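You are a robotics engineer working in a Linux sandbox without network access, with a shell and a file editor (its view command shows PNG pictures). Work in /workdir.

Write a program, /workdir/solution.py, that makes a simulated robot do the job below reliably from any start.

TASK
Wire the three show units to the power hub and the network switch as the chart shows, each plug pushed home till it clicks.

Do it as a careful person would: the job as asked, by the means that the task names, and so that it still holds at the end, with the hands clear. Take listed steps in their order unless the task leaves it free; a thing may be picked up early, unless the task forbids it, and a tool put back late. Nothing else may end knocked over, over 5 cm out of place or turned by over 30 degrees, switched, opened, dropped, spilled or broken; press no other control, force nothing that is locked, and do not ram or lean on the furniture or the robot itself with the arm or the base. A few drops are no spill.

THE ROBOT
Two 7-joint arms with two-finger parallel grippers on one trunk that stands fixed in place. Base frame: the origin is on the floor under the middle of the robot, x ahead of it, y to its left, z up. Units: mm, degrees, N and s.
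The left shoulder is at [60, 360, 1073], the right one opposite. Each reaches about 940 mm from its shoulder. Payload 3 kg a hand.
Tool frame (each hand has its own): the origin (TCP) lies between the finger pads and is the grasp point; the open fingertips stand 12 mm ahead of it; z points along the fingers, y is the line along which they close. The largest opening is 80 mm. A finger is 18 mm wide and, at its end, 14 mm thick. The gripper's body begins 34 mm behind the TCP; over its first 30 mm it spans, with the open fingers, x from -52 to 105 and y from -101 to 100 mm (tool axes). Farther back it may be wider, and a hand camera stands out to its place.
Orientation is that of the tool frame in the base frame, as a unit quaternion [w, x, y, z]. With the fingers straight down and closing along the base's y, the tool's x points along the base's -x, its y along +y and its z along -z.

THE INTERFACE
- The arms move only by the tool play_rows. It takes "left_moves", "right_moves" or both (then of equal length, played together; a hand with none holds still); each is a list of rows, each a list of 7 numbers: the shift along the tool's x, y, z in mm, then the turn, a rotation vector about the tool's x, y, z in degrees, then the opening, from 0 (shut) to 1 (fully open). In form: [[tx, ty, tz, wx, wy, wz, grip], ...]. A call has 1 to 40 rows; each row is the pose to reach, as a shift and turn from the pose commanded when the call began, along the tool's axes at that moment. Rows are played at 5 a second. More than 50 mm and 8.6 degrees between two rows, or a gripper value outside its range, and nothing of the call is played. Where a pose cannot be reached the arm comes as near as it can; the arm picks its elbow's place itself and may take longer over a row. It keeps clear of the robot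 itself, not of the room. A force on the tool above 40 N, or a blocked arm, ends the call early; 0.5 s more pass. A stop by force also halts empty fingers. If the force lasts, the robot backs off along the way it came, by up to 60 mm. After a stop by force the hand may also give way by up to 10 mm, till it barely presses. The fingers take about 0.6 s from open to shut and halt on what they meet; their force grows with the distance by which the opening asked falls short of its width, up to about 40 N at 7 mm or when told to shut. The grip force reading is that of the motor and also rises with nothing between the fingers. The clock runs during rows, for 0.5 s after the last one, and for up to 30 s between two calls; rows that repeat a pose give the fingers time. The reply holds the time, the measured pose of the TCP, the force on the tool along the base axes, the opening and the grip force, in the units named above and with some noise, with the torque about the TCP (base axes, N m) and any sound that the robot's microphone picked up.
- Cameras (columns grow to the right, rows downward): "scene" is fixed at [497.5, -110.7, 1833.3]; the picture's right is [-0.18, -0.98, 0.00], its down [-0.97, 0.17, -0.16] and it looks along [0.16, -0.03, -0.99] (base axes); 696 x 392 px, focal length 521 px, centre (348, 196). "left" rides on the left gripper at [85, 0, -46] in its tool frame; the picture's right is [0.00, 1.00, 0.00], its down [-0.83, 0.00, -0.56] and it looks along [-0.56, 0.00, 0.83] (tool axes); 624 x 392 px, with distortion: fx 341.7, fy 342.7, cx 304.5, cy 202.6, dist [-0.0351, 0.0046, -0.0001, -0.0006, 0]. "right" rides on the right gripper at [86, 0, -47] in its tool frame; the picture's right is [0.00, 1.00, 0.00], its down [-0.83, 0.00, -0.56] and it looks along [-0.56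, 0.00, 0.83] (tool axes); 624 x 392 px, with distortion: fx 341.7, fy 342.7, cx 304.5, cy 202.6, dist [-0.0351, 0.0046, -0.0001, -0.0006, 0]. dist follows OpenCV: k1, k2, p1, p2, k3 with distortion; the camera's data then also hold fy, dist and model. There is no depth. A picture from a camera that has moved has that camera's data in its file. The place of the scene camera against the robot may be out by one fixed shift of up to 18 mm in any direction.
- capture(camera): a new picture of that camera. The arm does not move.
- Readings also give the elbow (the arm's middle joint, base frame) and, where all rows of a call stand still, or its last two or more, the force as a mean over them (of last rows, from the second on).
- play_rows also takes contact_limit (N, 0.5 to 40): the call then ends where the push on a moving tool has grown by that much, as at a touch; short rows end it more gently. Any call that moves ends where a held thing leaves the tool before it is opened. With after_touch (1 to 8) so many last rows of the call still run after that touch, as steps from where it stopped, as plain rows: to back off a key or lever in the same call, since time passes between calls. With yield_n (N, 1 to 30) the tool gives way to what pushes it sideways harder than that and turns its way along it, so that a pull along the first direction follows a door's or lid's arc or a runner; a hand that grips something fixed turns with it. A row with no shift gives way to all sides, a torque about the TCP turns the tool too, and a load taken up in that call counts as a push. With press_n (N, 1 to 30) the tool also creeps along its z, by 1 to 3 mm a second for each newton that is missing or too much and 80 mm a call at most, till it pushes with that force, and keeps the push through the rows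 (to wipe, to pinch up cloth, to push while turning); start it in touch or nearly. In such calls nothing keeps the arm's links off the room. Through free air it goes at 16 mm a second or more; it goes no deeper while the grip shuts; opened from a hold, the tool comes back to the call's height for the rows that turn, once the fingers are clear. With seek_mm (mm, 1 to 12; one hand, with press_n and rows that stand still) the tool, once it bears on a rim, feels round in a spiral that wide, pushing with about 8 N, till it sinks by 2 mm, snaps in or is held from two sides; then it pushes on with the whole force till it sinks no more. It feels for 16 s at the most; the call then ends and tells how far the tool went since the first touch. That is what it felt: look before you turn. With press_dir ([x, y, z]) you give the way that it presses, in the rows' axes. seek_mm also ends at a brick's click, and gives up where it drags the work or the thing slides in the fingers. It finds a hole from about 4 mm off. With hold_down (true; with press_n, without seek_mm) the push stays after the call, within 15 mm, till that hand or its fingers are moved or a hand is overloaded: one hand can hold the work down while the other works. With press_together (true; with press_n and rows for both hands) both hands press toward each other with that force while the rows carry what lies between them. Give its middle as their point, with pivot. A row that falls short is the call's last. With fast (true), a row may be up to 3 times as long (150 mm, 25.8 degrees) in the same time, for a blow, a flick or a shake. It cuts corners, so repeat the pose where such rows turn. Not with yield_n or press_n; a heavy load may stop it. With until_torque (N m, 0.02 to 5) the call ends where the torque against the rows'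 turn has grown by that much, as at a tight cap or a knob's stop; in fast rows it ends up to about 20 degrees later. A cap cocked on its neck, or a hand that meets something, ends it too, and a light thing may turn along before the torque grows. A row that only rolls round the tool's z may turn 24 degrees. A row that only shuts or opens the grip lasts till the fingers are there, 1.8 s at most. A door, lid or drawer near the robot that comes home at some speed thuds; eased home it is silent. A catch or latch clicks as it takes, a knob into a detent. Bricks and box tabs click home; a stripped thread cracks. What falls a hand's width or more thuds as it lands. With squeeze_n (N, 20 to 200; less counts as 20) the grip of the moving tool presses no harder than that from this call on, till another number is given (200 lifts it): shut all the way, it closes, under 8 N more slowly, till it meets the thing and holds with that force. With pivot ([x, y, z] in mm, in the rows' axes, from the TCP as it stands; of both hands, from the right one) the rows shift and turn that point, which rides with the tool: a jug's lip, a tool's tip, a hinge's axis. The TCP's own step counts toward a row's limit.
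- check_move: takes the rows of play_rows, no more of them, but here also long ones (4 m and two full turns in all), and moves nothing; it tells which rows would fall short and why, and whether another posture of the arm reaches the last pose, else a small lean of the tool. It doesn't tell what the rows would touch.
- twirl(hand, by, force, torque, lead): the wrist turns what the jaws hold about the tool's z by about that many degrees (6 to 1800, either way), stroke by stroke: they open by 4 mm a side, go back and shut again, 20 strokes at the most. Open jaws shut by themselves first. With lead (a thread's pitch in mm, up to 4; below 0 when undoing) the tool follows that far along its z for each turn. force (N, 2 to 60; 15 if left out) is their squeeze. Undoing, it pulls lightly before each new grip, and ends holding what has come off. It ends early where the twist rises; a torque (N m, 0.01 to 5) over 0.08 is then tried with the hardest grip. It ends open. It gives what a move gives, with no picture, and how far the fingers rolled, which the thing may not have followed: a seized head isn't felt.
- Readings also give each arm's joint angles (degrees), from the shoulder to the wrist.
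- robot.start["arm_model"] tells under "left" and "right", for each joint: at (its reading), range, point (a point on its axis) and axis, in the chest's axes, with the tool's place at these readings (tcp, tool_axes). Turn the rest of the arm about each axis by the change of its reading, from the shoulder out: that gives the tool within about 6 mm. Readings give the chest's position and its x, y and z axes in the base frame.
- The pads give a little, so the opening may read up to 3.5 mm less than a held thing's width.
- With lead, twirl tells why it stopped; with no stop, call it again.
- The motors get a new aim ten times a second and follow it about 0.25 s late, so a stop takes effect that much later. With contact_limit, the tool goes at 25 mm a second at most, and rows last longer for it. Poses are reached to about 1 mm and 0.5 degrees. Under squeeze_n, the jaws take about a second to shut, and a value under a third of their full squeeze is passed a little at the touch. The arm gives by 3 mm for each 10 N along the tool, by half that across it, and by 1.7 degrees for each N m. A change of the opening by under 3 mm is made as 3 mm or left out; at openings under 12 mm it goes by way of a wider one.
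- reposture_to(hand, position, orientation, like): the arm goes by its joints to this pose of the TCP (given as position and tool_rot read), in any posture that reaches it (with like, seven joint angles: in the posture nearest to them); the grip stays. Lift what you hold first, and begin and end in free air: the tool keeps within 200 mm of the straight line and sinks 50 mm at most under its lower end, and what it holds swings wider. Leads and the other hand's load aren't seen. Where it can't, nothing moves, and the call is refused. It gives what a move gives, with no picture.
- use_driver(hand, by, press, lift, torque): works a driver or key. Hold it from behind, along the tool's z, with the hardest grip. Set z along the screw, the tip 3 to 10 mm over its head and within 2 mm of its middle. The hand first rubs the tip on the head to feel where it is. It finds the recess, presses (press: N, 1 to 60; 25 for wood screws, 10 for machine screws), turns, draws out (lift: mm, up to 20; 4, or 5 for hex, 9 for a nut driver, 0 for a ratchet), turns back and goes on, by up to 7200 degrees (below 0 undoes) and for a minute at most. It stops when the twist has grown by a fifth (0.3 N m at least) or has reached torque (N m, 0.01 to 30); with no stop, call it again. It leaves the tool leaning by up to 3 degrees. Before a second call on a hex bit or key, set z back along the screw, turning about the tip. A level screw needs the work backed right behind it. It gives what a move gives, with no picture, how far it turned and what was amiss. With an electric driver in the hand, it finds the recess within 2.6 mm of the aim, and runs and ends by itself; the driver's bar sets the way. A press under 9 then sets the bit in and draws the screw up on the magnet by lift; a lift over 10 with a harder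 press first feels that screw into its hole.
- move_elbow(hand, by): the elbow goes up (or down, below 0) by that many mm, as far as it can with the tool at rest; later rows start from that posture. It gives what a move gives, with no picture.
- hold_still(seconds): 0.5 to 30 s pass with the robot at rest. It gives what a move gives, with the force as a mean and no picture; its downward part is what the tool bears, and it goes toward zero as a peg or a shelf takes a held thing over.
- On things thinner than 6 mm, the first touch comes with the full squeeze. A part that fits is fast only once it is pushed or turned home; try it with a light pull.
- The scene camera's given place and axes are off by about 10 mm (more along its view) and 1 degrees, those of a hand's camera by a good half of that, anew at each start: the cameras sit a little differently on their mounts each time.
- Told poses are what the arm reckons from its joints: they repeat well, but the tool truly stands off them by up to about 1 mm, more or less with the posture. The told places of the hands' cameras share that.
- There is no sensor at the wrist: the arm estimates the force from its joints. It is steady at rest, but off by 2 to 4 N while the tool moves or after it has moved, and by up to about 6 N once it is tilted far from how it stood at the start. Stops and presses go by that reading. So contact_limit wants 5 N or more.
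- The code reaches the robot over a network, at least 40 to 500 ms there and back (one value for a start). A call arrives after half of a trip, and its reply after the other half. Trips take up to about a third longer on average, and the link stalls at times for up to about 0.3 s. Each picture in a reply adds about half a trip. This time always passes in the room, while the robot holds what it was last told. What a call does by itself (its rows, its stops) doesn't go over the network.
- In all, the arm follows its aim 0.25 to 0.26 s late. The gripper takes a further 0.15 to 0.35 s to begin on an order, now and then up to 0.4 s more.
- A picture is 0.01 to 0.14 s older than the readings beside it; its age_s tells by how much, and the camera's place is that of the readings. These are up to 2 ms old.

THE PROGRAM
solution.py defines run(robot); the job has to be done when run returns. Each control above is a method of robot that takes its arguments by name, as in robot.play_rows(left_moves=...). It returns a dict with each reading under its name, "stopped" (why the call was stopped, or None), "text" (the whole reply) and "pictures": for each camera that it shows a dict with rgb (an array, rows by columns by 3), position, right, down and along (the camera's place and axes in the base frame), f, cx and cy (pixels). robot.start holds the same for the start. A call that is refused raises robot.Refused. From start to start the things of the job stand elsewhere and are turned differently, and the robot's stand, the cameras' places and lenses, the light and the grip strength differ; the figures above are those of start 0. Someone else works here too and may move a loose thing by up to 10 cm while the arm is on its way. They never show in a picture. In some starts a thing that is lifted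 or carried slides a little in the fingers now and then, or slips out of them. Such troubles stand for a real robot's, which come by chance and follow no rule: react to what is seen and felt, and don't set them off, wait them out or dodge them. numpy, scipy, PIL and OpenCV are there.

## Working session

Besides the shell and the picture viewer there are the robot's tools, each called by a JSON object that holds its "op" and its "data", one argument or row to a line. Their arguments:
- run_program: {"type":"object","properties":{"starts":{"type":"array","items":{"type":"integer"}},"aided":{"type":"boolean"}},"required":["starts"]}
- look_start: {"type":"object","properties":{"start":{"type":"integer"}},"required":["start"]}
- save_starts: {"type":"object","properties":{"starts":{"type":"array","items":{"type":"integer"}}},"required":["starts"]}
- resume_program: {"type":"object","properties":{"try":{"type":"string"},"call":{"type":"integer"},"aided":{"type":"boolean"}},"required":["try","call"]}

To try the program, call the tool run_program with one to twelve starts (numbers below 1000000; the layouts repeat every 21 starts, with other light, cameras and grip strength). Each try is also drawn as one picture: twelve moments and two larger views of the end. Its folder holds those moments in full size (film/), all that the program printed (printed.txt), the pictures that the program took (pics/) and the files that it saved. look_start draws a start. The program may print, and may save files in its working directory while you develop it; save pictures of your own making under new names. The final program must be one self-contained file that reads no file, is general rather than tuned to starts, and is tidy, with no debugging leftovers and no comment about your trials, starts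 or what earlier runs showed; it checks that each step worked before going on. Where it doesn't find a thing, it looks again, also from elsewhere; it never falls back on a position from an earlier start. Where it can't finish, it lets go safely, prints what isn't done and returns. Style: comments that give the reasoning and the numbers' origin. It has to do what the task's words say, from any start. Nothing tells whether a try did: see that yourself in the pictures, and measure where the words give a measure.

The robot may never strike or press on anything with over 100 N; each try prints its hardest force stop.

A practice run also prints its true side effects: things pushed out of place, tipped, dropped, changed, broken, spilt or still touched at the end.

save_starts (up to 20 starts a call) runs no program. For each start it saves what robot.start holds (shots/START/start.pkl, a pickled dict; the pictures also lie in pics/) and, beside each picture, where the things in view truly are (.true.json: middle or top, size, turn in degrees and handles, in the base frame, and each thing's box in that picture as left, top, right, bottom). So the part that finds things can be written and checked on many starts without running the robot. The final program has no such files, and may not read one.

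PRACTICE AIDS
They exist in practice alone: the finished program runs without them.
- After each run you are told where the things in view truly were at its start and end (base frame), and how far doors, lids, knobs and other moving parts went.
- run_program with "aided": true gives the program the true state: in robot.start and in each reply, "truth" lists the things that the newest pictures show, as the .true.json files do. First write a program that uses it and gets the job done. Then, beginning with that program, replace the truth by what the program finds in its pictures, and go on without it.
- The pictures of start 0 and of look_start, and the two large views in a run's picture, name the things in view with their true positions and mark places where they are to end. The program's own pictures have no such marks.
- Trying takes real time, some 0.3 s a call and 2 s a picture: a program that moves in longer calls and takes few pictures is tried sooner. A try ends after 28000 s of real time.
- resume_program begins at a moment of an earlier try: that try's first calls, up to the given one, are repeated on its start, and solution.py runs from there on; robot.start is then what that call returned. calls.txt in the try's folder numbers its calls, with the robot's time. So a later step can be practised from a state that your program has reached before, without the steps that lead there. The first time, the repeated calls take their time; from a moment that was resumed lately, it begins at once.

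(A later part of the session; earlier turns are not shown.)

```bash
cd /workdir && ls && wc -l src/*.py && cat src/p5_job.py
```

```text
__pycache__
build.sh
dev
pics
runs
shots
solution.py
src
src_010
src_013
src_014
src_016
src_017
src_019
src_024
src_036
src_043
start0
tools_mont.py
v
  246 src/p1_base.py
  150 src/p2_row.py
  370 src/p3_see.py
  183 src/p4_plan.py
  638 src/p5_job.py
 1587 total

# -------------------------------------------------------------------------------- doing the job
MAX_STEPS = 40                  # twelve plugs, and room for moving and turning them
SURE = 0.25                     # match of a plug beyond doubt; one in the open gives 0.5 to 0.9
# Where a hand surveys from: before the faces, above the table, and its pitch. From the first the
# camera takes in the table from its front edge to the boxes; the others are for a second look.
LOOKOUTS = [(204, 207, -5), (150, 170, 4), (210, 130, 22), (90, 230, -14)]


@dataclass
class Step:
    """A plug to take with a hand. far: the lead's other plug, if it is known. drag: that plug
    cannot be taken where it lies, and is to be drawn out by this one. aside: the plug is only to be
    moved out of another lead's way."""
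    cost: float
    hand: str
    plug: Plug
    socket: str
    far: np.ndarray
    drag: bool = False
    aside: bool = False

    @property
    def far_end(self):
        """far, or else where it would be if the lead lay nearly straight."""
        straight = self.plug.centre - (lead_length(self.plug.lead) - 40) * self.plug.axes[:, 0]
        return straight if self.far is None else self.far


class Job:
    def __init__(self, robot):
        self.arms = Arms(robot)
        self.rows, self.table, self.sights, self.loose = {}, None, [], {}
        self.clicked = set()                # sockets at which a click was heard
        self.seated = set()                 # those of them whose plug is still there
        self.tried = []                     # the lead of each step that plugged nothing in
        self.missed = []                    # plugs that could not be taken as they lay
        self.decoys = []                    # supposed plugs that a close look did not bear out
        self.hauled = []                    # the lead of each rescue from the table's edge
        self.set_aside = set()              # sockets whose plug was moved out of the way
        self.relaid = set()                 # sockets whose plug was last left to right itself
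        self.crossings = set()              # upper and lower lead, as seen since either was last handled

    # ---- looking
    def over_table(self, hand, outward, lookout=LOOKOUTS[0]):
        row, (before, above, pitch) = self.rows[hand], lookout
        return row.world([-before, outward * SIDE[hand], above]), tool_axes(row.heading, pitch)

    def park(self, hand):
        if not self.arms.is_at(hand, self.over_table(hand, 425), 20.0):
            self.arms.travel({hand: self.over_table(hand, 425)})

    def find_sockets(self):
        middles = locate_row(self.arms)
        for hand in HANDS:
            self.arms.travel({OTHER[hand]: (middles[hand] + [-240, -440 * SIDE[hand], 200], tool_axes())})
            self.rows[hand] = calibrate(self.arms, hand, middles[hand])

    def picture_table(self, lookout):
        """Four sights of the table; the hand that is nearer the middle looks there first."""
        views, inner = [], min(HANDS, key=lambda h: abs(self.rows[h].local(self.arms.pose(h)[0])[1]))
        for hand in (inner, OTHER[inner]):
            self.arms.travel({each: self.over_table(each, 140 if each == hand else 425, lookout) for each in HANDS})
            views += [self.arms.look(each) for each in HANDS]
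        if self.table is None:
            self.table = measure_table(views, self.rows['left'])
        return [Sight(view, self.rows[view.hand], self.table) for view in views]

    def seated_plug(self, hand, socket):
        """A plug that is home: the front of its body is flush with the box."""
        row, lead = self.rows[hand], SOCKETS[socket][1]
        return Plug(lead, row.sockets[socket] - (12.5 if lead in POWER else 10.5) * row.axes[:, 0], row.heading)

    def open_sockets(self, lead):
        return [name for name in lead_sockets(lead) if name not in self.seated]

    def is_tied(self, lead):
        """Whether one of its plugs is in, and the other not."""
        return len(self.open_sockets(lead)) == 1

    def seated_plugs(self, hand, lead):
        return [self.seated_plug(hand, name) for name in lead_sockets(lead) if name in self.seated]

    def survey(self, lookouts):
        """Find the loose plugs of the unfinished leads. While one is not seen clearly, the table is
        looked at from another place. The pale tip of a network plug can pass for a white plug, so
        the network plugs are found first."""
        self.sights = []
        for lookout in lookouts:
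            self.sights += self.picture_table(lookout)
            self.loose, tips, clear = {}, [], True
            for lead in filter(self.open_sockets, NETWORK + POWER):
                decoys = [plug.centre for plug in self.decoys if plug.lead == lead] + tips * (lead == 'white')
                wanted = len(self.open_sockets(lead))
                self.loose[lead] = spot_plugs(self.sights, self.rows['left'], lead, self.seated_plugs('left', lead), decoys)[:wanted]
                tips += [plug.centre + 17 * plug.axes[:, 0] for plug in self.loose[lead] if lead in NETWORK]
                clear &= sum(plug.match > SURE for plug in self.loose[lead]) == wanted
            if clear:
                break
        pairs = {(upper, lower) for lower in self.loose for sight in self.sights for upper in crossing_leads(sight, lower)}
        self.crossings |= set(filter(self.may_meet, pairs))

    def may_meet(self, leads):
        """Whether leads are long enough to meet between their ends; shade can pass for a black cord."""
        places = self.rows['left'].world(grid(np.arange(-300, 101, 10), np.arange(-600, 601, 10), [5]))
        for lead in leads:
            ends = [plug.centre for plug in self.loose.get(lead, []) + self.seated_plugs('left', lead)]
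            if len(ends) == 2:
                places = places[np.linalg.norm(places[:, None] - ends, axis=-1).sum(1) < lead_length(lead) + 15]
        return len(places) > 0

    def look_closely(self, hand, centre, heading, stands):
        """Sights of a place from stands: ahead of it, to its left, above it, and the hand's pitch."""
        row, sights = self.rows[hand], []
        places = centre + np.array(stands)[:, :3] @ attitude(heading).T
        # Kept before the faces, the camera sees past the boxes and the hand stays off the chart.
        places[:2] -= max(row.local(places[:2])[:, 0].max() + 15, 0) * row.axes[:, 0]
        places -= np.outer(np.maximum(row.local(places)[:, 0] + 15, 0), row.axes[:, 0])
        for place, (*_, pitch) in zip(places, stands):
            axes = tool_axes(heading, pitch)
            outward = (place - [60, 360 * SIDE[hand], 0]) * [1, 1, 0]
            lean = turn(3 * np.cross(outward, UP) / np.linalg.norm(outward))
            for _ in range(8):                          # leaning away from the shoulder adds reach
                if self.arms.reach_left(hand, place, axes) < 15:
                    axes = lean @ axes
            self.arms.go(hand, (place, axes), step=48, opening=FULL_OPENING)
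            sights.append(Sight(self.arms.look(hand), row, self.table))
        return sights

    def inspect(self):
        """Look down on each box's plugs along the row; only those seen in place count as seated.
        Returns by how much each of them seems to stand out of its socket."""
        proud = {}
        for offset, half_width, *_ in BOXES[:5]:
            names = [name for name in self.clicked if abs(SOCKETS[name][0] - offset) < half_width]
            if not names:
                continue
            hand = nearer_hand(self.rows['left'].world([0, offset, 0]))
            row = self.rows[hand]
            self.park(OTHER[hand])
            sights = self.look_closely(hand, row.world([-25, offset, SOCKET_HEIGHT]), row.heading - 90 * SIDE[hand],
                                       [(-70, 0, 100, 10), (-10, 0, 100, 0)])
            for name in names:
                home = self.seated_plug(hand, name)
                if is_there(sights, home):
                    plug = PlugFit(sights, home.lead, home.centre).refine(home, [1, 1, 0], 40)[1]
                    proud[name] = (home.centre - plug.centre) @ row.axes[:, 0]
        self.seated = set(proud)
        return proud

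    def clearance(self, lead):
        """For each cell of the table: the distance to other leads, boxes and edges; and the cells."""
        def other_leads(sight):
            own = cv2.dilate(sight.cords[lead], np.ones((13, 13)))      # with its pale parts and its shade
            return np.max([cord * (1 - own * (colour in ('white', 'black')))
                           for colour, cord in sight.cords.items() if colour != lead], axis=0)

        taken, cells = plan_view(self.rows['left'], self.sights, other_leads, 3)
        shown, _ = plan_view(self.rows['left'], self.sights, lambda sight: ~sight.hidden, 3)
        free = (np.nan_to_num(taken).max(0) < 0.5) & (np.nan_to_num(shown).max(0) > 0.5)
        return 2 * cv2.distanceTransform(free.astype(np.uint8), cv2.DIST_L2, 5), cells

    def lying_on(self, lead):
        return {upper for upper, lower in self.crossings if lower == lead}

    def course(self, lead):
        """The points of the table at which a lead is seen, in the row's axes."""
        maps, cells = plan_view(self.rows['left'], self.sights, lambda sight: sight.cords[lead], 3)
        return cells[np.nan_to_num(maps).max(0) > 0.5]

    def at_edge(self, points):
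        return points[np.minimum(points - self.table[0], self.table[1] - points)[:, :2].min(1) < 7]

    def hangs(self, lead, spread=50):
        """Whether a lead's plug hangs over the table's edge, whence a nudge may send it to the floor. Its
        cord then crosses the edge within spread mm; one that runs along the edge may only bow out to it."""
        if sum(plug.match > SURE for plug in self.loose[lead]) == len(self.open_sockets(lead)):
            return False
        crossing = self.at_edge(self.course(lead))
        return len(crossing) > 3 and np.ptp(np.percentile(crossing, [10, 90], axis=0), axis=0).max() < spread

    # ---- choosing
    def misses(self, plug):
        return sum(other.lead == plug.lead and np.linalg.norm(other.centre - plug.centre) < 15 for other in self.missed)

    def best_hand(self, plug, socket):
        """Cost and hand of the best grasp, as far as the survey tells; the cost is infinite if none."""
        hands = [hand for hand in HANDS if plug.centre[1] * SIDE[hand] > -180]
        for along in (-3, 8):
            options = [(grasp.cost, hand) for hand in hands for grasp in plan_grasps(self.rows[hand], hand, plug, socket, along)]
            if options:
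                return min(options)
        return np.inf, nearer_hand(plug.centre)

    def ends_of(self, lead):
        """Each loose plug of a lead, with its socket and the lead's other end. The left plug goes to the left socket."""
        row, sockets = self.rows['left'], self.open_sockets(lead)
        plugs = sorted(self.loose[lead], key=lambda plug: -row.local(plug.centre)[1])
        if len(plugs) == 1 < len(sockets) and plugs[0].axes[:, 0] @ row.axes[:, 1] < 0:
            sockets = sockets[1:]                       # a plug that points right is the right end
        fixed = [row.sockets[name] for name in lead_sockets(lead) if name in self.seated]
        return [(plug, socket, (fixed + [other.centre for other in plugs if other is not plug] + [None])[0])
                for plug, socket in zip(plugs, sockets)]

    def step_for(self, plug, socket, far):
        return Step(*self.best_hand(plug, socket), plug, socket, far)

    def next_for(self, lead):
        """The step that a lead needs. Of two plugs, that goes first which is harder to take or could be
        pushed off the table. If only one can be taken, the other is drawn out by it, unless that would
        lift a finished lead."""
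        row, steps = self.rows['left'], [self.step_for(*end) for end in self.ends_of(lead)]
        hopeful = [step for step in steps if self.misses(step.plug) < 3]
        easy = [step for step in hopeful if step.cost < np.inf]
        if not easy:
            return min(steps, key=lambda step: (self.misses(step.plug), row.local(step.plug.centre)[0]))
        if len(easy) < len(hopeful) and self.lying_on(lead) - set(self.loose):
            return max(hopeful, key=lambda step: step.cost)
        step = max(easy, key=lambda step: step.cost + max(self.table[0, 0] + 55 - row.local(step.plug.centre)[0], 0) / 5)
        step.drag = len(easy) < 2 and not self.is_tied(lead)
        return step

    def in_the_way(self, lead):
        """The ends of other leads that a lead will hinder once it is in, each with a cost: it may lie on
        their plugs, or get hooked with them."""
        row, found = self.rows['left'], []
        for plug, socket, far in (end for other in self.loose if other != lead for end in self.ends_of(other)):
            place = row.local(plug.centre)
            cost = (2.5 * (np.linalg.norm(final_loop(lead) - place[:2], axis=1).min() < 24)
                    + 8 * (far is not None and would_hook(lead, place, row.local(far), socket)))
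            found += [(cost, (plug, socket, far))] * int(cost > 0)
        return found

    def lateness(self, step, steps):
        """How long a lead's step should wait. A lead that may fall off the table goes first, then one that
        is begun. Else a lead is preferred that lies on top, near the boxes and clear of others, and whose
        arch will hinder the others least. A lead that keeps giving trouble, or is in doubt, has to wait."""
        row, lead = self.rows['left'], step.plug.lead
        places = row.local(np.array([plug.centre for plug in self.loose[lead]]))
        room, cells = self.clearance(lead)
        crowding = sum(max(24 - room.flat[np.argmin(np.linalg.norm(cells - place, axis=-1))], 0) for place in places)
        pinned = sum(would_cross(lead, row.local(other.plug.centre), row.local(other.far))
                     for other in steps if other is not step and other.drag and other.far is not None)
        urgency = 70 * self.hangs(lead) + 30 * self.is_tied(lead) + 3 * (self.tried[-1:] == [lead])
        order = ((8 + 8 * step.drag) * len(self.lying_on(lead) & set(self.loose)) - places[:, 0].max() / 15
                 + crowding / 10 + 14 * pinned + sum(cost for cost, _ in self.in_the_way(lead)))
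        trouble = (5 * max(self.tried.count(lead) - 2, 0) + 20 * (step.far is None) + 30 * (step.plug.match < SURE)
                   + 50 * (self.misses(step.plug) > 2))
        return order + trouble - urgency

    def choose(self):
        """The next step, or None. Plugs that the chosen lead would hinder are moved aside first, once each."""
< truncated lines 280-419 >
...hey rise, or a cord that they have pushed aside would ride up on them."""
        arms, hand, row = self.arms, grasp.hand, self.rows[grasp.hand]
        behind = self.touch_down(grasp) < 3.5 and grasp.depth == 0
        start, axes = arms.pose(hand)
        start = start + (1.0 if behind else -1.0) * UP
        stroke = max(row.local(start)[0] + 92, 35) * row.axes[:, 0]
        arms.go(hand, (start, axes), (start - stroke, axes), step=4, contact_limit=14)
        back = start - 0.2 * stroke + 4 * UP
        arms.go(hand, (arms.pose(hand)[0] + 4 * UP, axes), (back, axes), step=4, contact_limit=14)
        self.withdraw(hand)

    def lay_down(self, hand, pose, opening=24.0):
        """Lower the plug till it is just above the table or meets something, and let go."""
        position, axes = pose
        position = position + min(free_run(self.rows[hand], position, axes, hand_outline(22))[0], 0) * axes[:, 2]
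        self.arms.go(hand, (position + 55 * UP, axes), step=20, contact_limit=14)
        position = self.arms.pose(hand)[0] * [1, 1, 0] + position[2] * UP
        self.arms.go(hand, (position + 22 * UP, axes), step=15)
        self.arms.go(hand, (position + 3 * UP, axes), step=2.5, contact_limit=7)
        self.let_go(hand, opening)

    def turn_over(self, hand, plug, spots):
        """Roll a network plug by 65 degrees, well past its balance at 40 to 50, and let it slide off the
        finger onto its next face; the stiff cord turns the far plug along. If the arm cannot lean the short
        way to clip up, it goes the long way round, unless the far plug is in: that would twist the cord for
        good. False if it can do neither."""
        row, options = self.rows[hand], []
        for (cost, (position, upright)), swing, way in product(spots[:60:10], (0, 20, -20, 40, -40), (1, -1)):
            upright = rot('z', swing) @ upright
            axes = turn(65 * way * attitude(Arms.split(hand, upright)[0])[:, 0]) @ upright
            height = row.table + 14 - (hand_outline(50) @ axes.T)[:, 2].min()       # the rail clears other plugs
            position = position * [1, 1, 0] + height * UP
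            long_way = way * plug.roll > 0 and abs(plug.quarters) == 1
            wrist_clear = row.local(position - 207 * axes[:, 2])[0] < -30           # of the boxes
            if wrist_clear and not (long_way and self.is_tied(plug.lead)):
                poses = [(position + 10 * UP, upright), (position + 10 * UP, axes), (position, axes),
                         (position - 35 * axes[:, 2], axes), (position - 35 * axes[:, 2] + 40 * UP, upright)]
                options.append((cost + abs(swing) / 12 + 12 * long_way + 0.5 * (way * plug.roll > 0), poses))
        for _, poses in sorted(options, key=lambda option: option[0]):
            if self.arms.can_reach(hand, *poses):
                self.arms.go(hand, *poses[:3], step=15, contact_limit=18)
                self.arms.grip(hand, 50.0)
                self.arms.go(hand, *poses[3:], step=15)
                return True
        return False

    def draw_out(self, step, hold):
        """Pull the lead till its far plug lies some 120 mm before the boxes; returns that place. The lead is
        first raised along its own line, or it would sweep the others off the table. If the far plug was not
        seen, the lead is lifted whole, which draws it in from any side, and paid out toward its socket."""
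        row, plug, length = self.rows[step.hand], step.plug, lead_length(step.plug.lead)
        near, far = row.local(plug.centre), row.local(step.far_end)
        side = np.sign(near[1] - far[1])

        def taut(before, start, height):                # the bend at the hand takes 30 mm of the length
            return [-before, start + side * np.sqrt((length - 30) ** 2 - height ** 2), height]

        places, rest = [taut(max(-near[0], 50), far[1], 270)], far[1] + 70 * side
        if step.far is None:
            side, top = (1 if step.socket == lead_sockets(plug.lead)[0] else -1), min(length + 10, 550)
            # The hand reaches 100 mm past the row's middle at that height, and the far plug hangs 60 behind it.
            above = SIDE[step.hand] * max(SIDE[step.hand] * (SOCKETS[step.socket][0] - side * (length - 130)), -100)
            rest = above - 60 * side
            places += [[-120, places[0][1], top], [-120, above, top], taut(120, rest, 0.65 * length)]
        else:
            places.append(taut(245, far[1] + 25 * side, length - 70))
        axes = attitude(row.heading + side * 100, 0, 90 * plug.quarters)
        self.arms.go(step.hand, *[hold.tool_for(row.world(place), axes) for place in places], step=20, contact_limit=14)
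        return row.world([-120, rest, 6])

    def hanging_cord(self, lead):
        """A grasp on a cord that runs over the table's edge, a little inside it and at another point each
        time; None if there is none. The hand faces away from the edge."""
        course, fixed = self.course(lead), self.seated_plugs('left', lead)[0].centre
        edge = min(self.at_edge(course), key=lambda point: np.linalg.norm(self.rows['left'].world(point) - fixed))
        from_edge = np.linalg.norm(course - edge, axis=1) - 16 - 14 * (self.hauled.count(lead) % 3)
        point = np.median(course[np.argsort(abs(from_edge))[:12]], axis=0)
        hand = nearer_hand(self.rows['left'].world(point))
        row = self.rows[hand]
        inner = np.median(course[np.argsort(abs(from_edge - 25))[:12]], axis=0)
        guess = Plug(lead, row.world(point), row.heading + bearing(inner - edge))
        self.park(OTHER[hand])
        sights = self.look_closely(hand, guess.centre, guess.heading, [(0, 55, 100, 12), (0, -55, 100, 12)])
        piece = measure_cord(sights, guess)
        if piece is None:
            return None
        piece.centre = piece.centre + 30 * piece.axes[:, 0]
        grasps = plan_grasps(row, hand, piece, None, -30, other_cords(sights, piece, 60))
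        return min(grasps, key=lambda grasp: grasp.cost, default=None)

    def haul_in(self, lead):
        """Take a lead that is plugged in at one end and hangs over the edge, and lay it along the row. Its tail
        is lifted over the edge and lands far out; the hand then comes back, or the tail would curl up."""
        grasp = self.hanging_cord(lead)
        self.hauled.append(lead)
        if grasp is None:
            return
        hand, row = grasp.hand, self.rows[grasp.hand]
        if not (self.touch_down(grasp) < 5 and self.arms.grip(hand, 0.0, back=0.4) and self.holds(grasp)):
            return self.let_go(hand, grasp.opening)
        fixed, point = row.local(np.array([self.seated_plugs(hand, lead)[0].centre, grasp.position])) * [1, 1, 0]
        side = np.sign(SOCKETS[self.open_sockets(lead)[0]][0] - fixed[1])
        chord = max(0.92 * np.linalg.norm(point - fixed), 120)              # with some slack for the bend

        def taut(before, height, swing, pitch):
            aside = np.sqrt(max(chord ** 2 - before ** 2 - max(height - SOCKET_HEIGHT, 0) ** 2, 0))
            return row.world(fixed + [-before, side * aside, height]), tool_axes(row.heading - swing * side, pitch)

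        above = row.world(fixed + 0.55 * (point - fixed) + 0.8 * chord * UP), tool_axes(row.heading - 10 * side, -30)
        self.arms.go(hand, above, taut(105, 160, 105, -35), taut(120, 80, 105, -25), step=20, contact_limit=14)
        self.lay_down(hand, taut(min(0.85 * chord, 170), FINGERTIP + 25, 90, 10), 70.0)

    def press(self, grasp, hold, socket):
        """Push till the plug clicks; 27 N is more than the stiffer network plugs take. The robot feels
        for the hole itself. A plug that sticks in it is rocked a little. True if it clicked."""
        arms, hand, row = self.arms, grasp.hand, self.rows[grasp.hand]
        clicks, push = arms.clicks, dict(press_n=27, press_dir=(arms.pose(hand)[1].T @ row.axes[:, 0]).tolist())
        arms.play({hand: [arms.pose(hand)] * 5}, seek_mm=5, **push)
        if arms.clicks == clicks and self.holds(grasp):
            before = (at_socket(row, socket, hold, 0)[0] - arms.pose(hand)[0]) @ row.axes[:, 0]
            leans = [np.eye(3)] * 4 + [turn([0, 4 * np.cos(a), 2 * np.sin(a)]) for a in np.linspace(0, 4 * np.pi, 16)]
            arms.play({hand: [at_socket(row, socket, hold, before, lean=lean) for lean in leans + [np.eye(3)] * 4]}, **push)
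        return arms.clicks > clicks

    def push_home(self, grasp, hold, socket):
        """Bring the plug to its socket and push it home. If that fails, draw it back; it is still held."""
        arms, hand, row = self.arms, grasp.hand, self.rows[grasp.hand]
        arrived = arms.go(hand, at_socket(row, socket, hold, 25, 40), at_socket(row, socket, hold, 12), step=20, contact_limit=14)
        if arrived and self.holds(grasp):
            arms.go(hand, at_socket(row, socket, hold, 1.5), step=4, contact_limit=10)
            if self.press(grasp, hold, socket):
                return True
        position, axes = arms.pose(hand)
        position = position - 25 * row.axes[:, 0]
        arms.go(hand, (position, axes), (position + 40 * UP, axes), step=10)
        return False

    def press_again(self, socket):
        """Take a plug where it stands in its socket and push it. True if it clicked: it had been loose."""
        hand = nearer_hand(self.rows['left'].sockets[socket])
        row, plug, clicks = self.rows[hand], self.seated_plug(hand, socket), self.arms.clicks
        self.park(OTHER[hand])
        for grasp in sorted(plan_grasps(row, hand, plug, socket, -7), key=lambda grasp: grasp.cost)[:1]:
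            self.arms.travel({hand: grasp.back(90)})
            if self.touch_down(grasp) < 3 and self.arms.grip(hand, 0.0) and self.holds(grasp):
                self.arms.play({hand: [self.arms.pose(hand)] * 10}, press_n=27, press_dir=(grasp.axes.T @ row.axes[:, 0]).tolist())
            self.let_go(hand, 22.0)
        return self.arms.clicks > clicks

    def check_sockets(self):
        """See which plugs are still in, and press those that stand out; the pictures tell that to about 1 mm.
        If more were heard to come out than are missing, some stand loose in their sockets; the plugs are
        pressed till these have clicked, the most protruding first."""
        expected, self.arms.pops = len(self.seated) - self.arms.pops, 0
        proud = self.inspect()
        for name in sorted(proud, key=proud.get, reverse=True):
            if expected < len(self.seated) or proud[name] > 1.5:
                expected += self.press_again(name)

    def finish(self):
        """A round plug has no clip, and a tug on its cord draws it out a little without a sound; so each gets
        a last push. True if every plug is then seen home."""
        for name, (_, lead) in SOCKETS.items():
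            if lead in POWER:
                self.press_again(name)
        self.check_sockets()
        return len(self.seated) == len(SOCKETS) and not self.arms.pops

    def carry_out(self, step):
        """One step. True if it left a plug seated."""
        hand, seen = step.hand, step.plug
        self.park(OTHER[hand])
        back = 30 * (len(self.decoys) % 2)              # a second look is from other places, in other shade
        stands = [(-5 - back, 55, 100, 12), (-5 - back, -55, 100, 12), (55 - back, 0, 85, -18)]
        sights = self.look_closely(hand, seen.centre, seen.heading, stands)
        # A cord that lies on another plug can pass for a plug, so a doubtful one has to match better from
        # close by. Each look that finds nothing lowers the bar, as a plug may be half hidden.
        least_match = max(SURE + 0.08 * (seen.match < SURE) - 0.05 * len(self.decoys), 0.1)
        step.plug = measure_plug(sights, seen, self.rows[hand], self.seated_plugs(hand, seen.lead), least_match)
        if step.plug is None:
            self.decoys.append(seen)
            return False
        grasp = self.find_grasp(step, sights)
        if grasp and not grasp.width:
            self.rake(grasp)
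        hold = self.pick(grasp) if grasp and grasp.width else None
        if hold is None:
            self.missed.append(seen)
            return False
        self.missed, self.decoys = [], []
        taut_from = self.draw_out(step, hold) if step.drag else None
        # While its other plug is not in sight, a lead is kept free to be drawn out again, unless it may fall.
        ready = grasp.direct and not step.aside and (step.far is not None or self.hangs(seen.lead))
        if ready and self.holds(grasp) and self.push_home(grasp, hold, step.socket):
            self.clicked.add(step.socket)
            self.seated.add(step.socket)
            self.let_go(hand, 22.0)
            return True
        if not self.holds(grasp):
            self.let_go(hand)
            return False
        spots = self.clear_spots(step, hold, taut_from)
        rolled = step.plug.quarters and not step.drag
        if rolled and self.is_tied(seen.lead):          # laid in an easy arc, such a cord mostly rights its plug
            self.relaid ^= {step.socket}
        if not (rolled and step.socket not in self.relaid and self.turn_over(hand, step.plug, spots)):
            self.lay_down(hand, spots[0][1] if spots else grasp.back(0))
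        return False

    def wire(self):
        """Step by step till every plug is seen home. Each survey that finds no plug to take is followed by
        one from other lookouts."""
        self.find_sockets()
        fruitless = 0
        for _ in range(MAX_STEPS):
            if fruitless == len(LOOKOUTS):
                raise GiveUp('the remaining plugs are not in sight')
            self.survey((LOOKOUTS * 2)[fruitless:fruitless + 2])
            hanging = [lead for lead in filter(self.is_tied, self.loose)
                       if self.hauled.count(lead) < 6 and self.hangs(lead, np.inf if fruitless else 50)]
            if hanging:
                self.haul_in(hanging[0])
                continue
            step = self.choose()
            if step is None:
                fruitless, self.decoys = fruitless + 1, []
            elif self.carry_out(step):
                fruitless = 0
            elif not step.aside:
                self.tried.append(SOCKETS[step.socket][1])
            self.crossings = {pair for pair in self.crossings if not step or SOCKETS[step.socket][1] not in pair}
            if step is None or self.arms.pops:
                self.check_sockets()
            if len(self.seated) == len(SOCKETS) and self.finish():
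                return
        raise GiveUp('too many steps failed')


def run(robot):
    job = Job(robot)
    try:
        job.wire()
        print('All twelve plugs clicked and were seen home.')
    except GiveUp as reason:
        print(f'Stopped: {reason}. Not plugged in:', ', '.join(name for name in SOCKETS if name not in job.seated))
    for hand in job.rows:               # every step ends with the hands empty
        job.park(hand)
```

```bash
cd /workdir && sed -n 275,422p src/p5_job.py
```

```text
        def cord_sights():
            if not further:
                further.extend(self.look_closely(hand, plug.centre, plug.heading, [(-75, 55, 100, 12), (-75, -55, 100, 12)]))
            return sights + further

        def by_body():
            cords = other_cords(sights, plug, 40)
            return [grasp for along in (-3, -7, 4, 10, -13) for grasp in plan_grasps(row, hand, plug, socket, along, cords, tops)]

        def by_cord():
            cords, grasps = other_cords(cord_sights(), plug, 135), []
            for distance, piece in trace_cord(cord_sights(), plug, row.table)[1::2]:
                piece.centre = piece.centre + distance * piece.axes[:, 0]
                grasps += plan_grasps(row, hand, piece, socket, -distance, cords, tops)
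            return grasps

        def by_rake():
            return plan_rakes(row, hand, plug, trace_cord(cord_sights(), plug, row.table)[1::2], tops)

        ways = [by_body] if step.aside else [by_body, by_cord, by_rake]
        for way in np.roll(ways, -self.misses(plug)):
            for grasp in sorted(way(), key=lambda grasp: grasp.cost)[:8]:
                if self.arms.can_reach(hand, grasp.back(60), grasp.back(0)):
                    return grasp
        return None

    def clear_spots(self, step, hold, taut_from=None):
        """Costs and tool poses for laying the plug where it will be easy to take, best first: away from
        boxes, edges and other leads, and not far off. The cord is springy. A loose lead is therefore laid
        straight from its other end, which slack would push away. One that is plugged in rests in an arc,
        70 mm short of its length and with the plug 38 degrees off the chord; bent harder, it springs back."""
        row, plug, length = self.rows[step.hand], step.plug, lead_length(step.plug.lead)
        room, cells = self.clearance(plug.lead)
        places, room = cells[::3, ::3].reshape(-1, 3) + 3 * UP, room[::3, ::3].ravel()
        coming = [lead for lead in self.loose if lead != plug.lead and step.aside]
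        for lead in coming:
            room = np.minimum(room, cKDTree(final_loop(lead)).query(places[:, :2])[0] - 10)
        start, anchor = row.local(plug.centre), row.local(step.far_end if taut_from is None else taut_from)
        tied, chords = self.is_tied(plug.lead), places - anchor
        span = length - 70 if tied else np.linalg.norm(start - anchor) if taut_from is None else length - 20
        slack, before = span - np.linalg.norm(chords, axis=1), -places[:, 0]
        headings = row.heading + bearing(chords) - 38 * tied * np.sign(chords[:, 1])
        costs = (np.linalg.norm(places - start, axis=1) / 30 + np.maximum(36 - room, 0) / 2
                 + np.max([slack / 12, (slack - 120) / 4, -slack / (3 if tied else 25)], axis=0) + np.maximum(120 - before, 0) / 4
                 + np.maximum(before + self.table[0, 0] + 70, 0) / 4 + np.maximum(abs(places[:, 1]) - self.table[1, 1] + 60, 0) / 4)
        inserters = [hand for hand in HANDS if strain(hand, row.sockets[step.socket] - [15, 0, -8], tool_axes(0, 16), 8) < np.inf]
        if not (step.drag or step.aside):               # a plug on the wrong side is handed across
            reach = {hand: Arms.reach_left(hand, row.world(places), FINGERS_DOWN) for hand in HANDS}
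            shared = np.minimum(reach[step.hand], np.max([reach[hand] for hand in inserters or HANDS], axis=0))
            costs += np.maximum(20 - shared, 0) / 4
        # Carried across a lead that lies on it, it would be wound round that lead.
        on_top = cKDTree(np.concatenate([NOTHING] + [self.course(lead) for lead in self.lying_on(plug.lead)])[:, :2])
        spots, usable = [], np.flatnonzero((room > 4) & (before > 70) & (before < -self.table[0, 0] - 35))
        for i in usable[np.argsort(costs[usable])[:900:3]]:
            place = row.world(places[i])
            pose = hold.tool_for(place, attitude(headings[i], 0, 90 * plug.quarters))
            if free_run(row, *pose, hand_outline(24))[1] > 2 and row.local(pose[0])[0] > self.table[0, 0] + 20:
                later = min([strain(hand, place, tool_axes(headings[i], 10)) for hand in inserters] + [9])
                hooks = sum(would_hook(lead, places[i], anchor, step.socket) for lead in coming)
                wound = taut_from is None and on_top.query(np.linspace(start, places[i], 60)[:, :2])[0].min() < 3
                spots.append((costs[i] + 2 * strain(step.hand, *pose) + 2 * later + 10 * hooks + 6 * wound, pose))
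        return sorted((spot for spot in spots if spot[0] < np.inf), key=lambda spot: spot[0])

    # ---- handling
    def holds(self, grasp):
        """The gap reads up to 2 mm under a plug's width; a second cord in the grip adds 3 or more."""
        return -2.8 < self.arms.gap(grasp.hand) - grasp.width < 1.2

    def withdraw(self, hand):
        """Draw the fingers back and up. A free hand reads up to 4.5 N; more is a cord that has caught on a
        finger. The hand then goes down again and gives way to its pull, till the cord has dropped off."""
        arms, row = self.arms, self.rows[hand]
        low, axes = arms.pose(hand)
        low = low - 30 * axes[:, 2]
        for _ in range(3):
            arms.go(hand, (low, axes), (low + max(row.table + 110 - low[2], 0) * UP, axes), step=20)
            pull = np.array(arms.reading[hand + '_wrist_force'])
            if np.linalg.norm(pull) < 5.5:
                return
            arms.go(hand, (low, axes), step=20)
            arms.go(hand, (low + 35 * pull * [1, 1, 0] / (np.linalg.norm(pull[:2]) + 1), axes), step=5, contact_limit=10)
            low = arms.pose(hand)[0]

    def let_go(self, hand, opening=24.0):
        self.arms.grip(hand, opening)
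        self.withdraw(hand)

    def touch_down(self, grasp):
        """Go down to a grasp, the last of the way slowly and ready for a touch. The table's height is
        known to 2 mm, so a shallow grasp goes on by that much. Returns how far the hand fell short."""
        arms, hand = self.arms, grasp.hand
        arms.go(hand, grasp.back(60), grasp.back(40), opening=grasp.opening)
        arms.go(hand, grasp.back(22), step=8)
        arms.go(hand, grasp.back(-np.clip(4 - grasp.depth, 0, 2)), step=2.5, contact_limit=8)
        return (grasp.position - arms.pose(hand)[0]) @ grasp.axes[:, 2]

    def pick(self, grasp):
        """Take the plug and lift it. Returns its hold, or None with the hand empty and clear. The plug
        is lifted toward its cord, which slackens it and draws the plug out from under other leads."""
        arms, hand, row = self.arms, grasp.hand, self.rows[grasp.hand]
        if self.touch_down(grasp) < 5:
            grasp.direct &= arms.grip(hand, 0.0, back=0.4)          # a jolt would have shifted the plug
            hold = hold_of(grasp.plug, *arms.pose(hand))
            if self.holds(grasp):
                # A plug that sticks in the mouth of a socket has to come out straight.
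                sticks = row.local(grasp.plug.centre + grasp.plug.tip * grasp.plug.axes[:, 0])[::2] > [0, 25]
                clear = grasp.position - 20 * row.axes[:, 0] if sticks.all() else grasp.back(20)[0] - 12 * grasp.plug.axes[:, 0]
                lifted = (clear - 15 * grasp.axes[:, 2] - 12 * grasp.plug.axes[:, 0]) * [1, 1, 0] + (row.table + CARRY_HEIGHT) * UP
                arms.go(hand, (clear, grasp.axes), (lifted, tool_axes(grasp.plug.heading, 10)), step=15, contact_limit=16)
                if self.holds(grasp):
                    return hold
        self.let_go(hand, grasp.opening)
        return None

    def rake(self, grasp):
        """Draw the lead toward the robot till the fingers can take it upright, 110 mm before the boxes.
        Behind the lead they keep just off the table; on top of it they press a little. They go most of the
        way back before they rise, or a cord that they have pushed aside would ride up on them."""
        arms, hand, row = self.arms, grasp.hand, self.rows[grasp.hand]
        behind = self.touch_down(grasp) < 3.5 and grasp.depth == 0
        start, axes = arms.pose(hand)
        start = start + (1.0 if behind else -1.0) * UP
        stroke = max(row.local(start)[0] + 92, 35) * row.axes[:, 0]
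        arms.go(hand, (start, axes), (start - stroke, axes), step=4, contact_limit=14)
        back = start - 0.2 * stroke + 4 * UP
        arms.go(hand, (arms.pose(hand)[0] + 4 * UP, axes), (back, axes), step=4, contact_limit=14)
        self.withdraw(hand)

    def lay_down(self, hand, pose, opening=24.0):
        """Lower the plug till it is just above the table or meets something, and let go."""
        position, axes = pose
        position = position + min(free_run(self.rows[hand], position, axes, hand_outline(22))[0], 0) * axes[:, 2]
        self.arms.go(hand, (position + 55 * UP, axes), step=20, contact_limit=14)
        position = self.arms.pose(hand)[0] * [1, 1, 0] + position[2] * UP
        self.arms.go(hand, (position + 22 * UP, axes), step=15)
        self.arms.go(hand, (position + 3 * UP, axes), step=2.5, contact_limit=7)
        self.let_go(hand, opening)

    def turn_over(self, hand, plug, spots):
        """Roll a network plug by 65 degrees, well past its balance at 40 to 50, and let it slide off the
        finger onto its next face; the stiff cord turns the far plug along. If the arm cannot lean the short
        way to clip up, it goes the long way round, unless the far plug is in: that would twist the cord for
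        good. False if it can do neither."""
        row, options = self.rows[hand], []
        for (cost, (position, upright)), swing, way in product(spots[:60:10], (0, 20, -20, 40, -40), (1, -1)):
            upright = rot('z', swing) @ upright
            axes = turn(65 * way * attitude(Arms.split(hand, upright)[0])[:, 0]) @ upright
            height = row.table + 14 - (hand_outline(50) @ axes.T)[:, 2].min()       # the rail clears other plugs
```

```bash
cd /workdir && cat src/p1_base.py
```

```text
"""Wire three show units to a power hub and a network switch, as the chart shows.

The program finds the row of sockets and calibrates both hand cameras on it. Then, plug by plug,
it surveys the table, measures the chosen plug from three close views, picks it up and pushes it
home till the click is heard. A plug that lies badly is first turned over or laid on a clear spot.
At the end every socket is looked at once more. Units: mm, degrees, N.
"""
from dataclasses import dataclass
from functools import partial
from itertools import combinations, product

import cv2
import numpy as np
from scipy.optimize import least_squares, minimize
from scipy.spatial import cKDTree
from scipy.spatial.transform import Rotation

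# ------------------------------------------------------------------------------------ the job
# The five boxes are screwed down in one row. All sizes in this block were measured in calibrated
# close-up pictures or by touch. Per socket: its offset to the left of the row's middle, and the
# lead that the wiring chart gives it.
SOCKETS = {
    'hub 5 V': (330, 'black'), 'hub 12 V': (290, 'red'), 'hub 19 V': (250, 'white'),
    'server power': (164, 'red'), 'server network': (116, 'yellow'),
    'node power': (24, 'white'), 'node network': (-24, 'green'),
    'miner power': (-116, 'black'), 'miner network': (-164, 'blue'),
    'switch 1': (-250, 'yellow'), 'switch 2': (-290, 'green'), 'switch 3': (-330, 'blue'),
}
POWER, NETWORK = ('red', 'white', 'black'), ('yellow', 'green', 'blue')
LEADS = POWER + NETWORK
SOCKET_HEIGHT = 34.0
# Solids of the row: offset to the left, half width, from and to behind the faces, height.
BOXES = [(290, 65, 0, 72, 67), (140, 52, 0, 72, 67), (0, 52, 0, 82, 67), (-140, 52, 0, 72, 67),
         (-290, 65, 0, 62, 67), (-140, 24, 20, 68, 80)]                # the last is the miner's fan
TAB_HALF_WIDTH, TAB_LENGTH, TAB_HEIGHT = 11, 22, 5                     # screw tab before each box

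# ---------------------------------------------------------------------------------- the robot
HANDS = ('left', 'right')
SIDE = {'left': 1, 'right': -1}
OTHER = {'left': 'right', 'right': 'left'}
FULL_OPENING = 80.0
FINGERS_DOWN = np.diag([-1.0, 1.0, -1.0])
UP = np.array([0.0, 0.0, 1.0])


def rot(axis, angle):
    i, j = {'x': (1, 2), 'y': (2, 0), 'z': (0, 1)}[axis]
    matrix, cos, sin = np.eye(3), np.cos(np.radians(angle)), np.sin(np.radians(angle))
    matrix[i, i], matrix[i, j], matrix[j, i], matrix[j, j] = cos, -sin, sin, cos
    return matrix


def turn(vector):
    return Rotation.from_rotvec(vector, degrees=True).as_matrix()


def turn_vector(matrix):
    return Rotation.from_matrix(matrix).as_rotvec(degrees=True)


def attitude(heading, tilt=0.0, roll=0.0):
    """Axes (ahead, left, up) of a thing that points along heading, its nose raised by tilt."""
    return rot('z', heading) @ rot('y', -tilt) @ rot('x', roll)


def tool_axes(heading=0.0, pitch=0.0, roll=0.0):
    """Fingers down, the camera looking along heading; pitch swings the fingertips forward."""
    return attitude(heading, 0.0, roll) @ rot('y', -pitch) @ FINGERS_DOWN


def wrap(angle):
    return (angle + 180.0) % 360.0 - 180.0


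def bearing(vector):
    return np.degrees(np.arctan2(vector[..., 1], vector[..., 0]))


def grid(*axes):
    return np.stack(np.meshgrid(*axes, indexing='ij'), -1).reshape(-1, len(axes)).astype(float)


class GiveUp(Exception):
    """The job cannot be carried on."""


class View:
    """A hand camera's picture. fix holds the shift and turn that correct the camera's told pose."""

    def __init__(self, shot, fix):
        self.shot, self.rgb = shot, shot['rgb']
        told = Rotation.from_matrix(np.array([shot['right'], shot['down'], shot['along']]).T).as_matrix()
        self.origin = shot['position'] + told @ fix[:3]
        self.axes = told @ turn(fix[3:])

    def project(self, points):
        """Pixels (column, row) of base-frame points; far outside the picture if behind the lens."""
        local = (points - self.origin) @ self.axes
        depth = np.maximum(local[..., 2], 1e-3)
        x, y = local[..., 0] / depth, local[..., 1] / depth
        k1, k2, p1, p2 = self.shot.get('dist', np.zeros(5))[:4]
        r2 = np.minimum(x * x + y * y, 3.0)            # the lens model only holds inside the picture
        gain = 1 + r2 * (k1 + r2 * k2)
        column = self.shot['cx'] + self.shot['f'] * (x * gain + 2 * p1 * x * y + p2 * (r2 + 2 * x * x))
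        row = self.shot['cy'] + self.shot.get('fy', self.shot['f']) * (y * gain + p1 * (r2 + 2 * y * y) + 2 * p2 * x * y)
        return np.where(local[..., 2:] > 5, np.clip(np.stack([column, row], -1), -1e4, 1e4), -1e4)

    def shows(self, points):
        pixels = self.project(points)
        return np.all((pixels >= 0) & (pixels <= np.array(self.rgb.shape[1::-1]) - 1), axis=-1)

    def sample(self, image, points):
        """The image's values at a 2-D array of points; zero outside the picture."""
        return cv2.remap(image, self.project(points).astype(np.float32), None, cv2.INTER_LINEAR)


class Arms:
    """Moves to absolute poses, on top of the robot's relative rows. Each call starts afresh from
    the measured pose, so errors do not add up; a long move ends within a few mm, a short one within 1."""

    def __init__(self, robot):
        self.robot, self.reading = robot, robot.start
        self.opening = {hand: min(self.gap(hand), FULL_OPENING) for hand in HANDS}
        self.camera_fix = {hand: np.zeros(6) for hand in HANDS}
        self.clicks = self.pops = 0             # heard so far: plugs going home, plugs coming out

    def pose(self, hand):
        w, x, y, z = self.reading[hand + '_tool_rot']
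        return np.array(self.reading[hand + '_position'], float), Rotation.from_quat([x, y, z, w]).as_matrix()

    def gap(self, hand):
        return self.reading[hand + '_finger_gap']

    def call(self, control, **arguments):
        """Any control of the robot. Each reply may tell of sounds."""
        reply = getattr(self.robot, control)(**arguments)
        heard = ' '.join(line for line in reply['text'].splitlines() if line.startswith('heard'))
        self.clicks += heard.count('snap')
        self.pops += heard.count('pop')
        return reply

    def look(self, hand):
        view = View(self.call('capture', camera=hand)['pictures'][hand], self.camera_fix[hand])
        view.hand, view.tool, view.gap = hand, self.pose(hand), self.gap(hand)
        return view

    @staticmethod
    def split(hand, axes):
        """Heading and lean of a tool. The heading is unwrapped to the range of that arm's last
        joint (some 120 degrees outward, 210 inward), so that no path winds it past its stop."""
        x, y, z, w = Rotation.from_matrix(axes @ FINGERS_DOWN).as_quat()
        heading = wrap(np.degrees(2 * np.arctan2(z, w)) + 35 * SIDE[hand]) - 35 * SIDE[hand]
        return heading, turn_vector(rot('z', -heading) @ axes @ FINGERS_DOWN)

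    @staticmethod
    def reach_left(hand, position, axes):
        """Millimetres by which the arm could still stretch at this pose. From the arm model: the
        wrist lies 207 mm behind the TCP and 88 mm off the tool's axis, at most 719 from the shoulder."""
        arm = position - 207 * axes[:, 2] - [60, 360 * SIDE[hand], 1073]
        along = arm @ axes[:, 2]
        return 719 - np.hypot(along, np.sqrt(np.sum(arm ** 2, -1) - along ** 2) - 88)

    def path(self, hand, poses, step, angle_step=6.5):
        """Poses at most step mm and angle_step degrees apart, from the present one through poses."""
        path, (start, start_axes) = [], self.pose(hand)
        for end, end_axes in poses:
            (h0, lean0), (h1, lean1) = self.split(hand, start_axes), self.split(hand, end_axes)
            angle = np.hypot(h1 - h0, np.linalg.norm(lean1 - lean0))
            count = int(np.ceil(max(np.linalg.norm(end - start) / step, angle / angle_step, 1e-3)))
            for t in np.arange(1, count + 1) / count:
                axes = rot('z', h0 + t * (h1 - h0)) @ turn(lean0 + t * (lean1 - lean0)) @ FINGERS_DOWN
                path.append((start + t * (end - start), axes))
            start, start_axes = end, end_axes
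        return path

    def rows(self, hand, path):
        """Rows for a path. A turn past half a circle keeps its sense, so that rows stay close."""
        origin, frame = self.pose(hand)
        rows, last = [], np.zeros(3)
        for position, axes in path:
            vector = turn_vector(frame.T @ axes)
            if np.linalg.norm(vector - last) > 180:
                vector *= 1 - 360 / np.linalg.norm(vector)
            rows.append([*(frame.T @ (position - origin)), *vector, self.opening[hand] / FULL_OPENING])
            last = vector
        return np.array(rows).tolist()

    def send(self, control, **arguments):
        """One call that moves. True unless it was stopped or refused."""
        try:
            self.reading = self.call(control, **arguments)
        except self.robot.Refused:
            return False
        return not self.reading['stopped']

    def play(self, paths, **options):
        """Play the paths of one or both hands together. True if nothing stopped them."""
        length = max(map(len, paths.values()))
        paths = {hand: path + path[-1:] * (length - len(path)) for hand, path in paths.items()}
        per_call = 26                                           # so many rows turn by under half a circle
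        for first in range(0, length, per_call):
            moves = {hand + '_moves': self.rows(hand, path[first:first + per_call]) for hand, path in paths.items()}
            if not self.send('play_rows', **moves, **options):
                return False
        return True

    def is_at(self, hand, pose, tolerance=8.0):
        position, axes = self.pose(hand)
        return max(np.linalg.norm(position - pose[0]), np.linalg.norm(turn_vector(axes.T @ pose[1]))) < tolerance

    def go(self, hand, *poses, step=40.0, opening=None, **options):
        """Move through poses, and rest for one row so that the arm settles. True if it arrived."""
        if opening is not None:
            self.opening[hand] = opening
        path = self.path(hand, poses, step)
        return self.play({hand: path + path[-1:]}, **options) and self.is_at(hand, poses[-1])

    def travel(self, poses):
        """Take empty hands, opened, to poses over the table. With the upper arm upright, its first and
        third joints share an axis and can wind against each other up to their stops. An arm that is
        wound, or held back, is therefore brought there in the posture it had at the start."""
        self.opening.update(dict.fromkeys(poses, FULL_OPENING))
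        paths = {hand: self.path(hand, [pose], 47.0) for hand, pose in poses.items()}
        self.play({hand: path + path[-1:] for hand, path in paths.items()})
        for hand, (position, axes) in poses.items():
            wound = abs(self.reading[hand + '_joint angles'][2]) > 90
            if wound or not self.is_at(hand, (position, axes), 20.0):
                self.send('reposture_to', hand=hand, position=position.tolist(), like=self.robot.start[hand + '_joint angles'],
                          orientation=np.roll(Rotation.from_matrix(axes).as_quat(), 1).tolist())

    def grip(self, hand, opening, back=0.0):
        """Set the fingers' opening, after drawing back along them. Any load is taken off first, or
        the fingers would scrape; the arm gives by 0.3 mm a newton along them and half that across."""
        force = self.pose(hand)[1].T @ self.reading[hand + '_wrist_force']
        shift = np.sign(force) * np.maximum(abs(force) - 4, 0) * [0.15, 0.15, 0.3] - [0, 0, back]
        rows = [[*shift.tolist(), 0, 0, 0, gap / FULL_OPENING] for gap in (self.opening[hand], opening, opening)]
        self.opening[hand] = opening
        return self.send('play_rows', **{hand + '_moves': rows})

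    def can_reach(self, hand, *poses):
        rows = self.rows(hand, self.path(hand, poses, 150.0, 30.0))
        try:
            return 'fall short' not in self.call('check_move', **{hand + '_moves': rows})['text']
        except self.robot.Refused:
            return False
```

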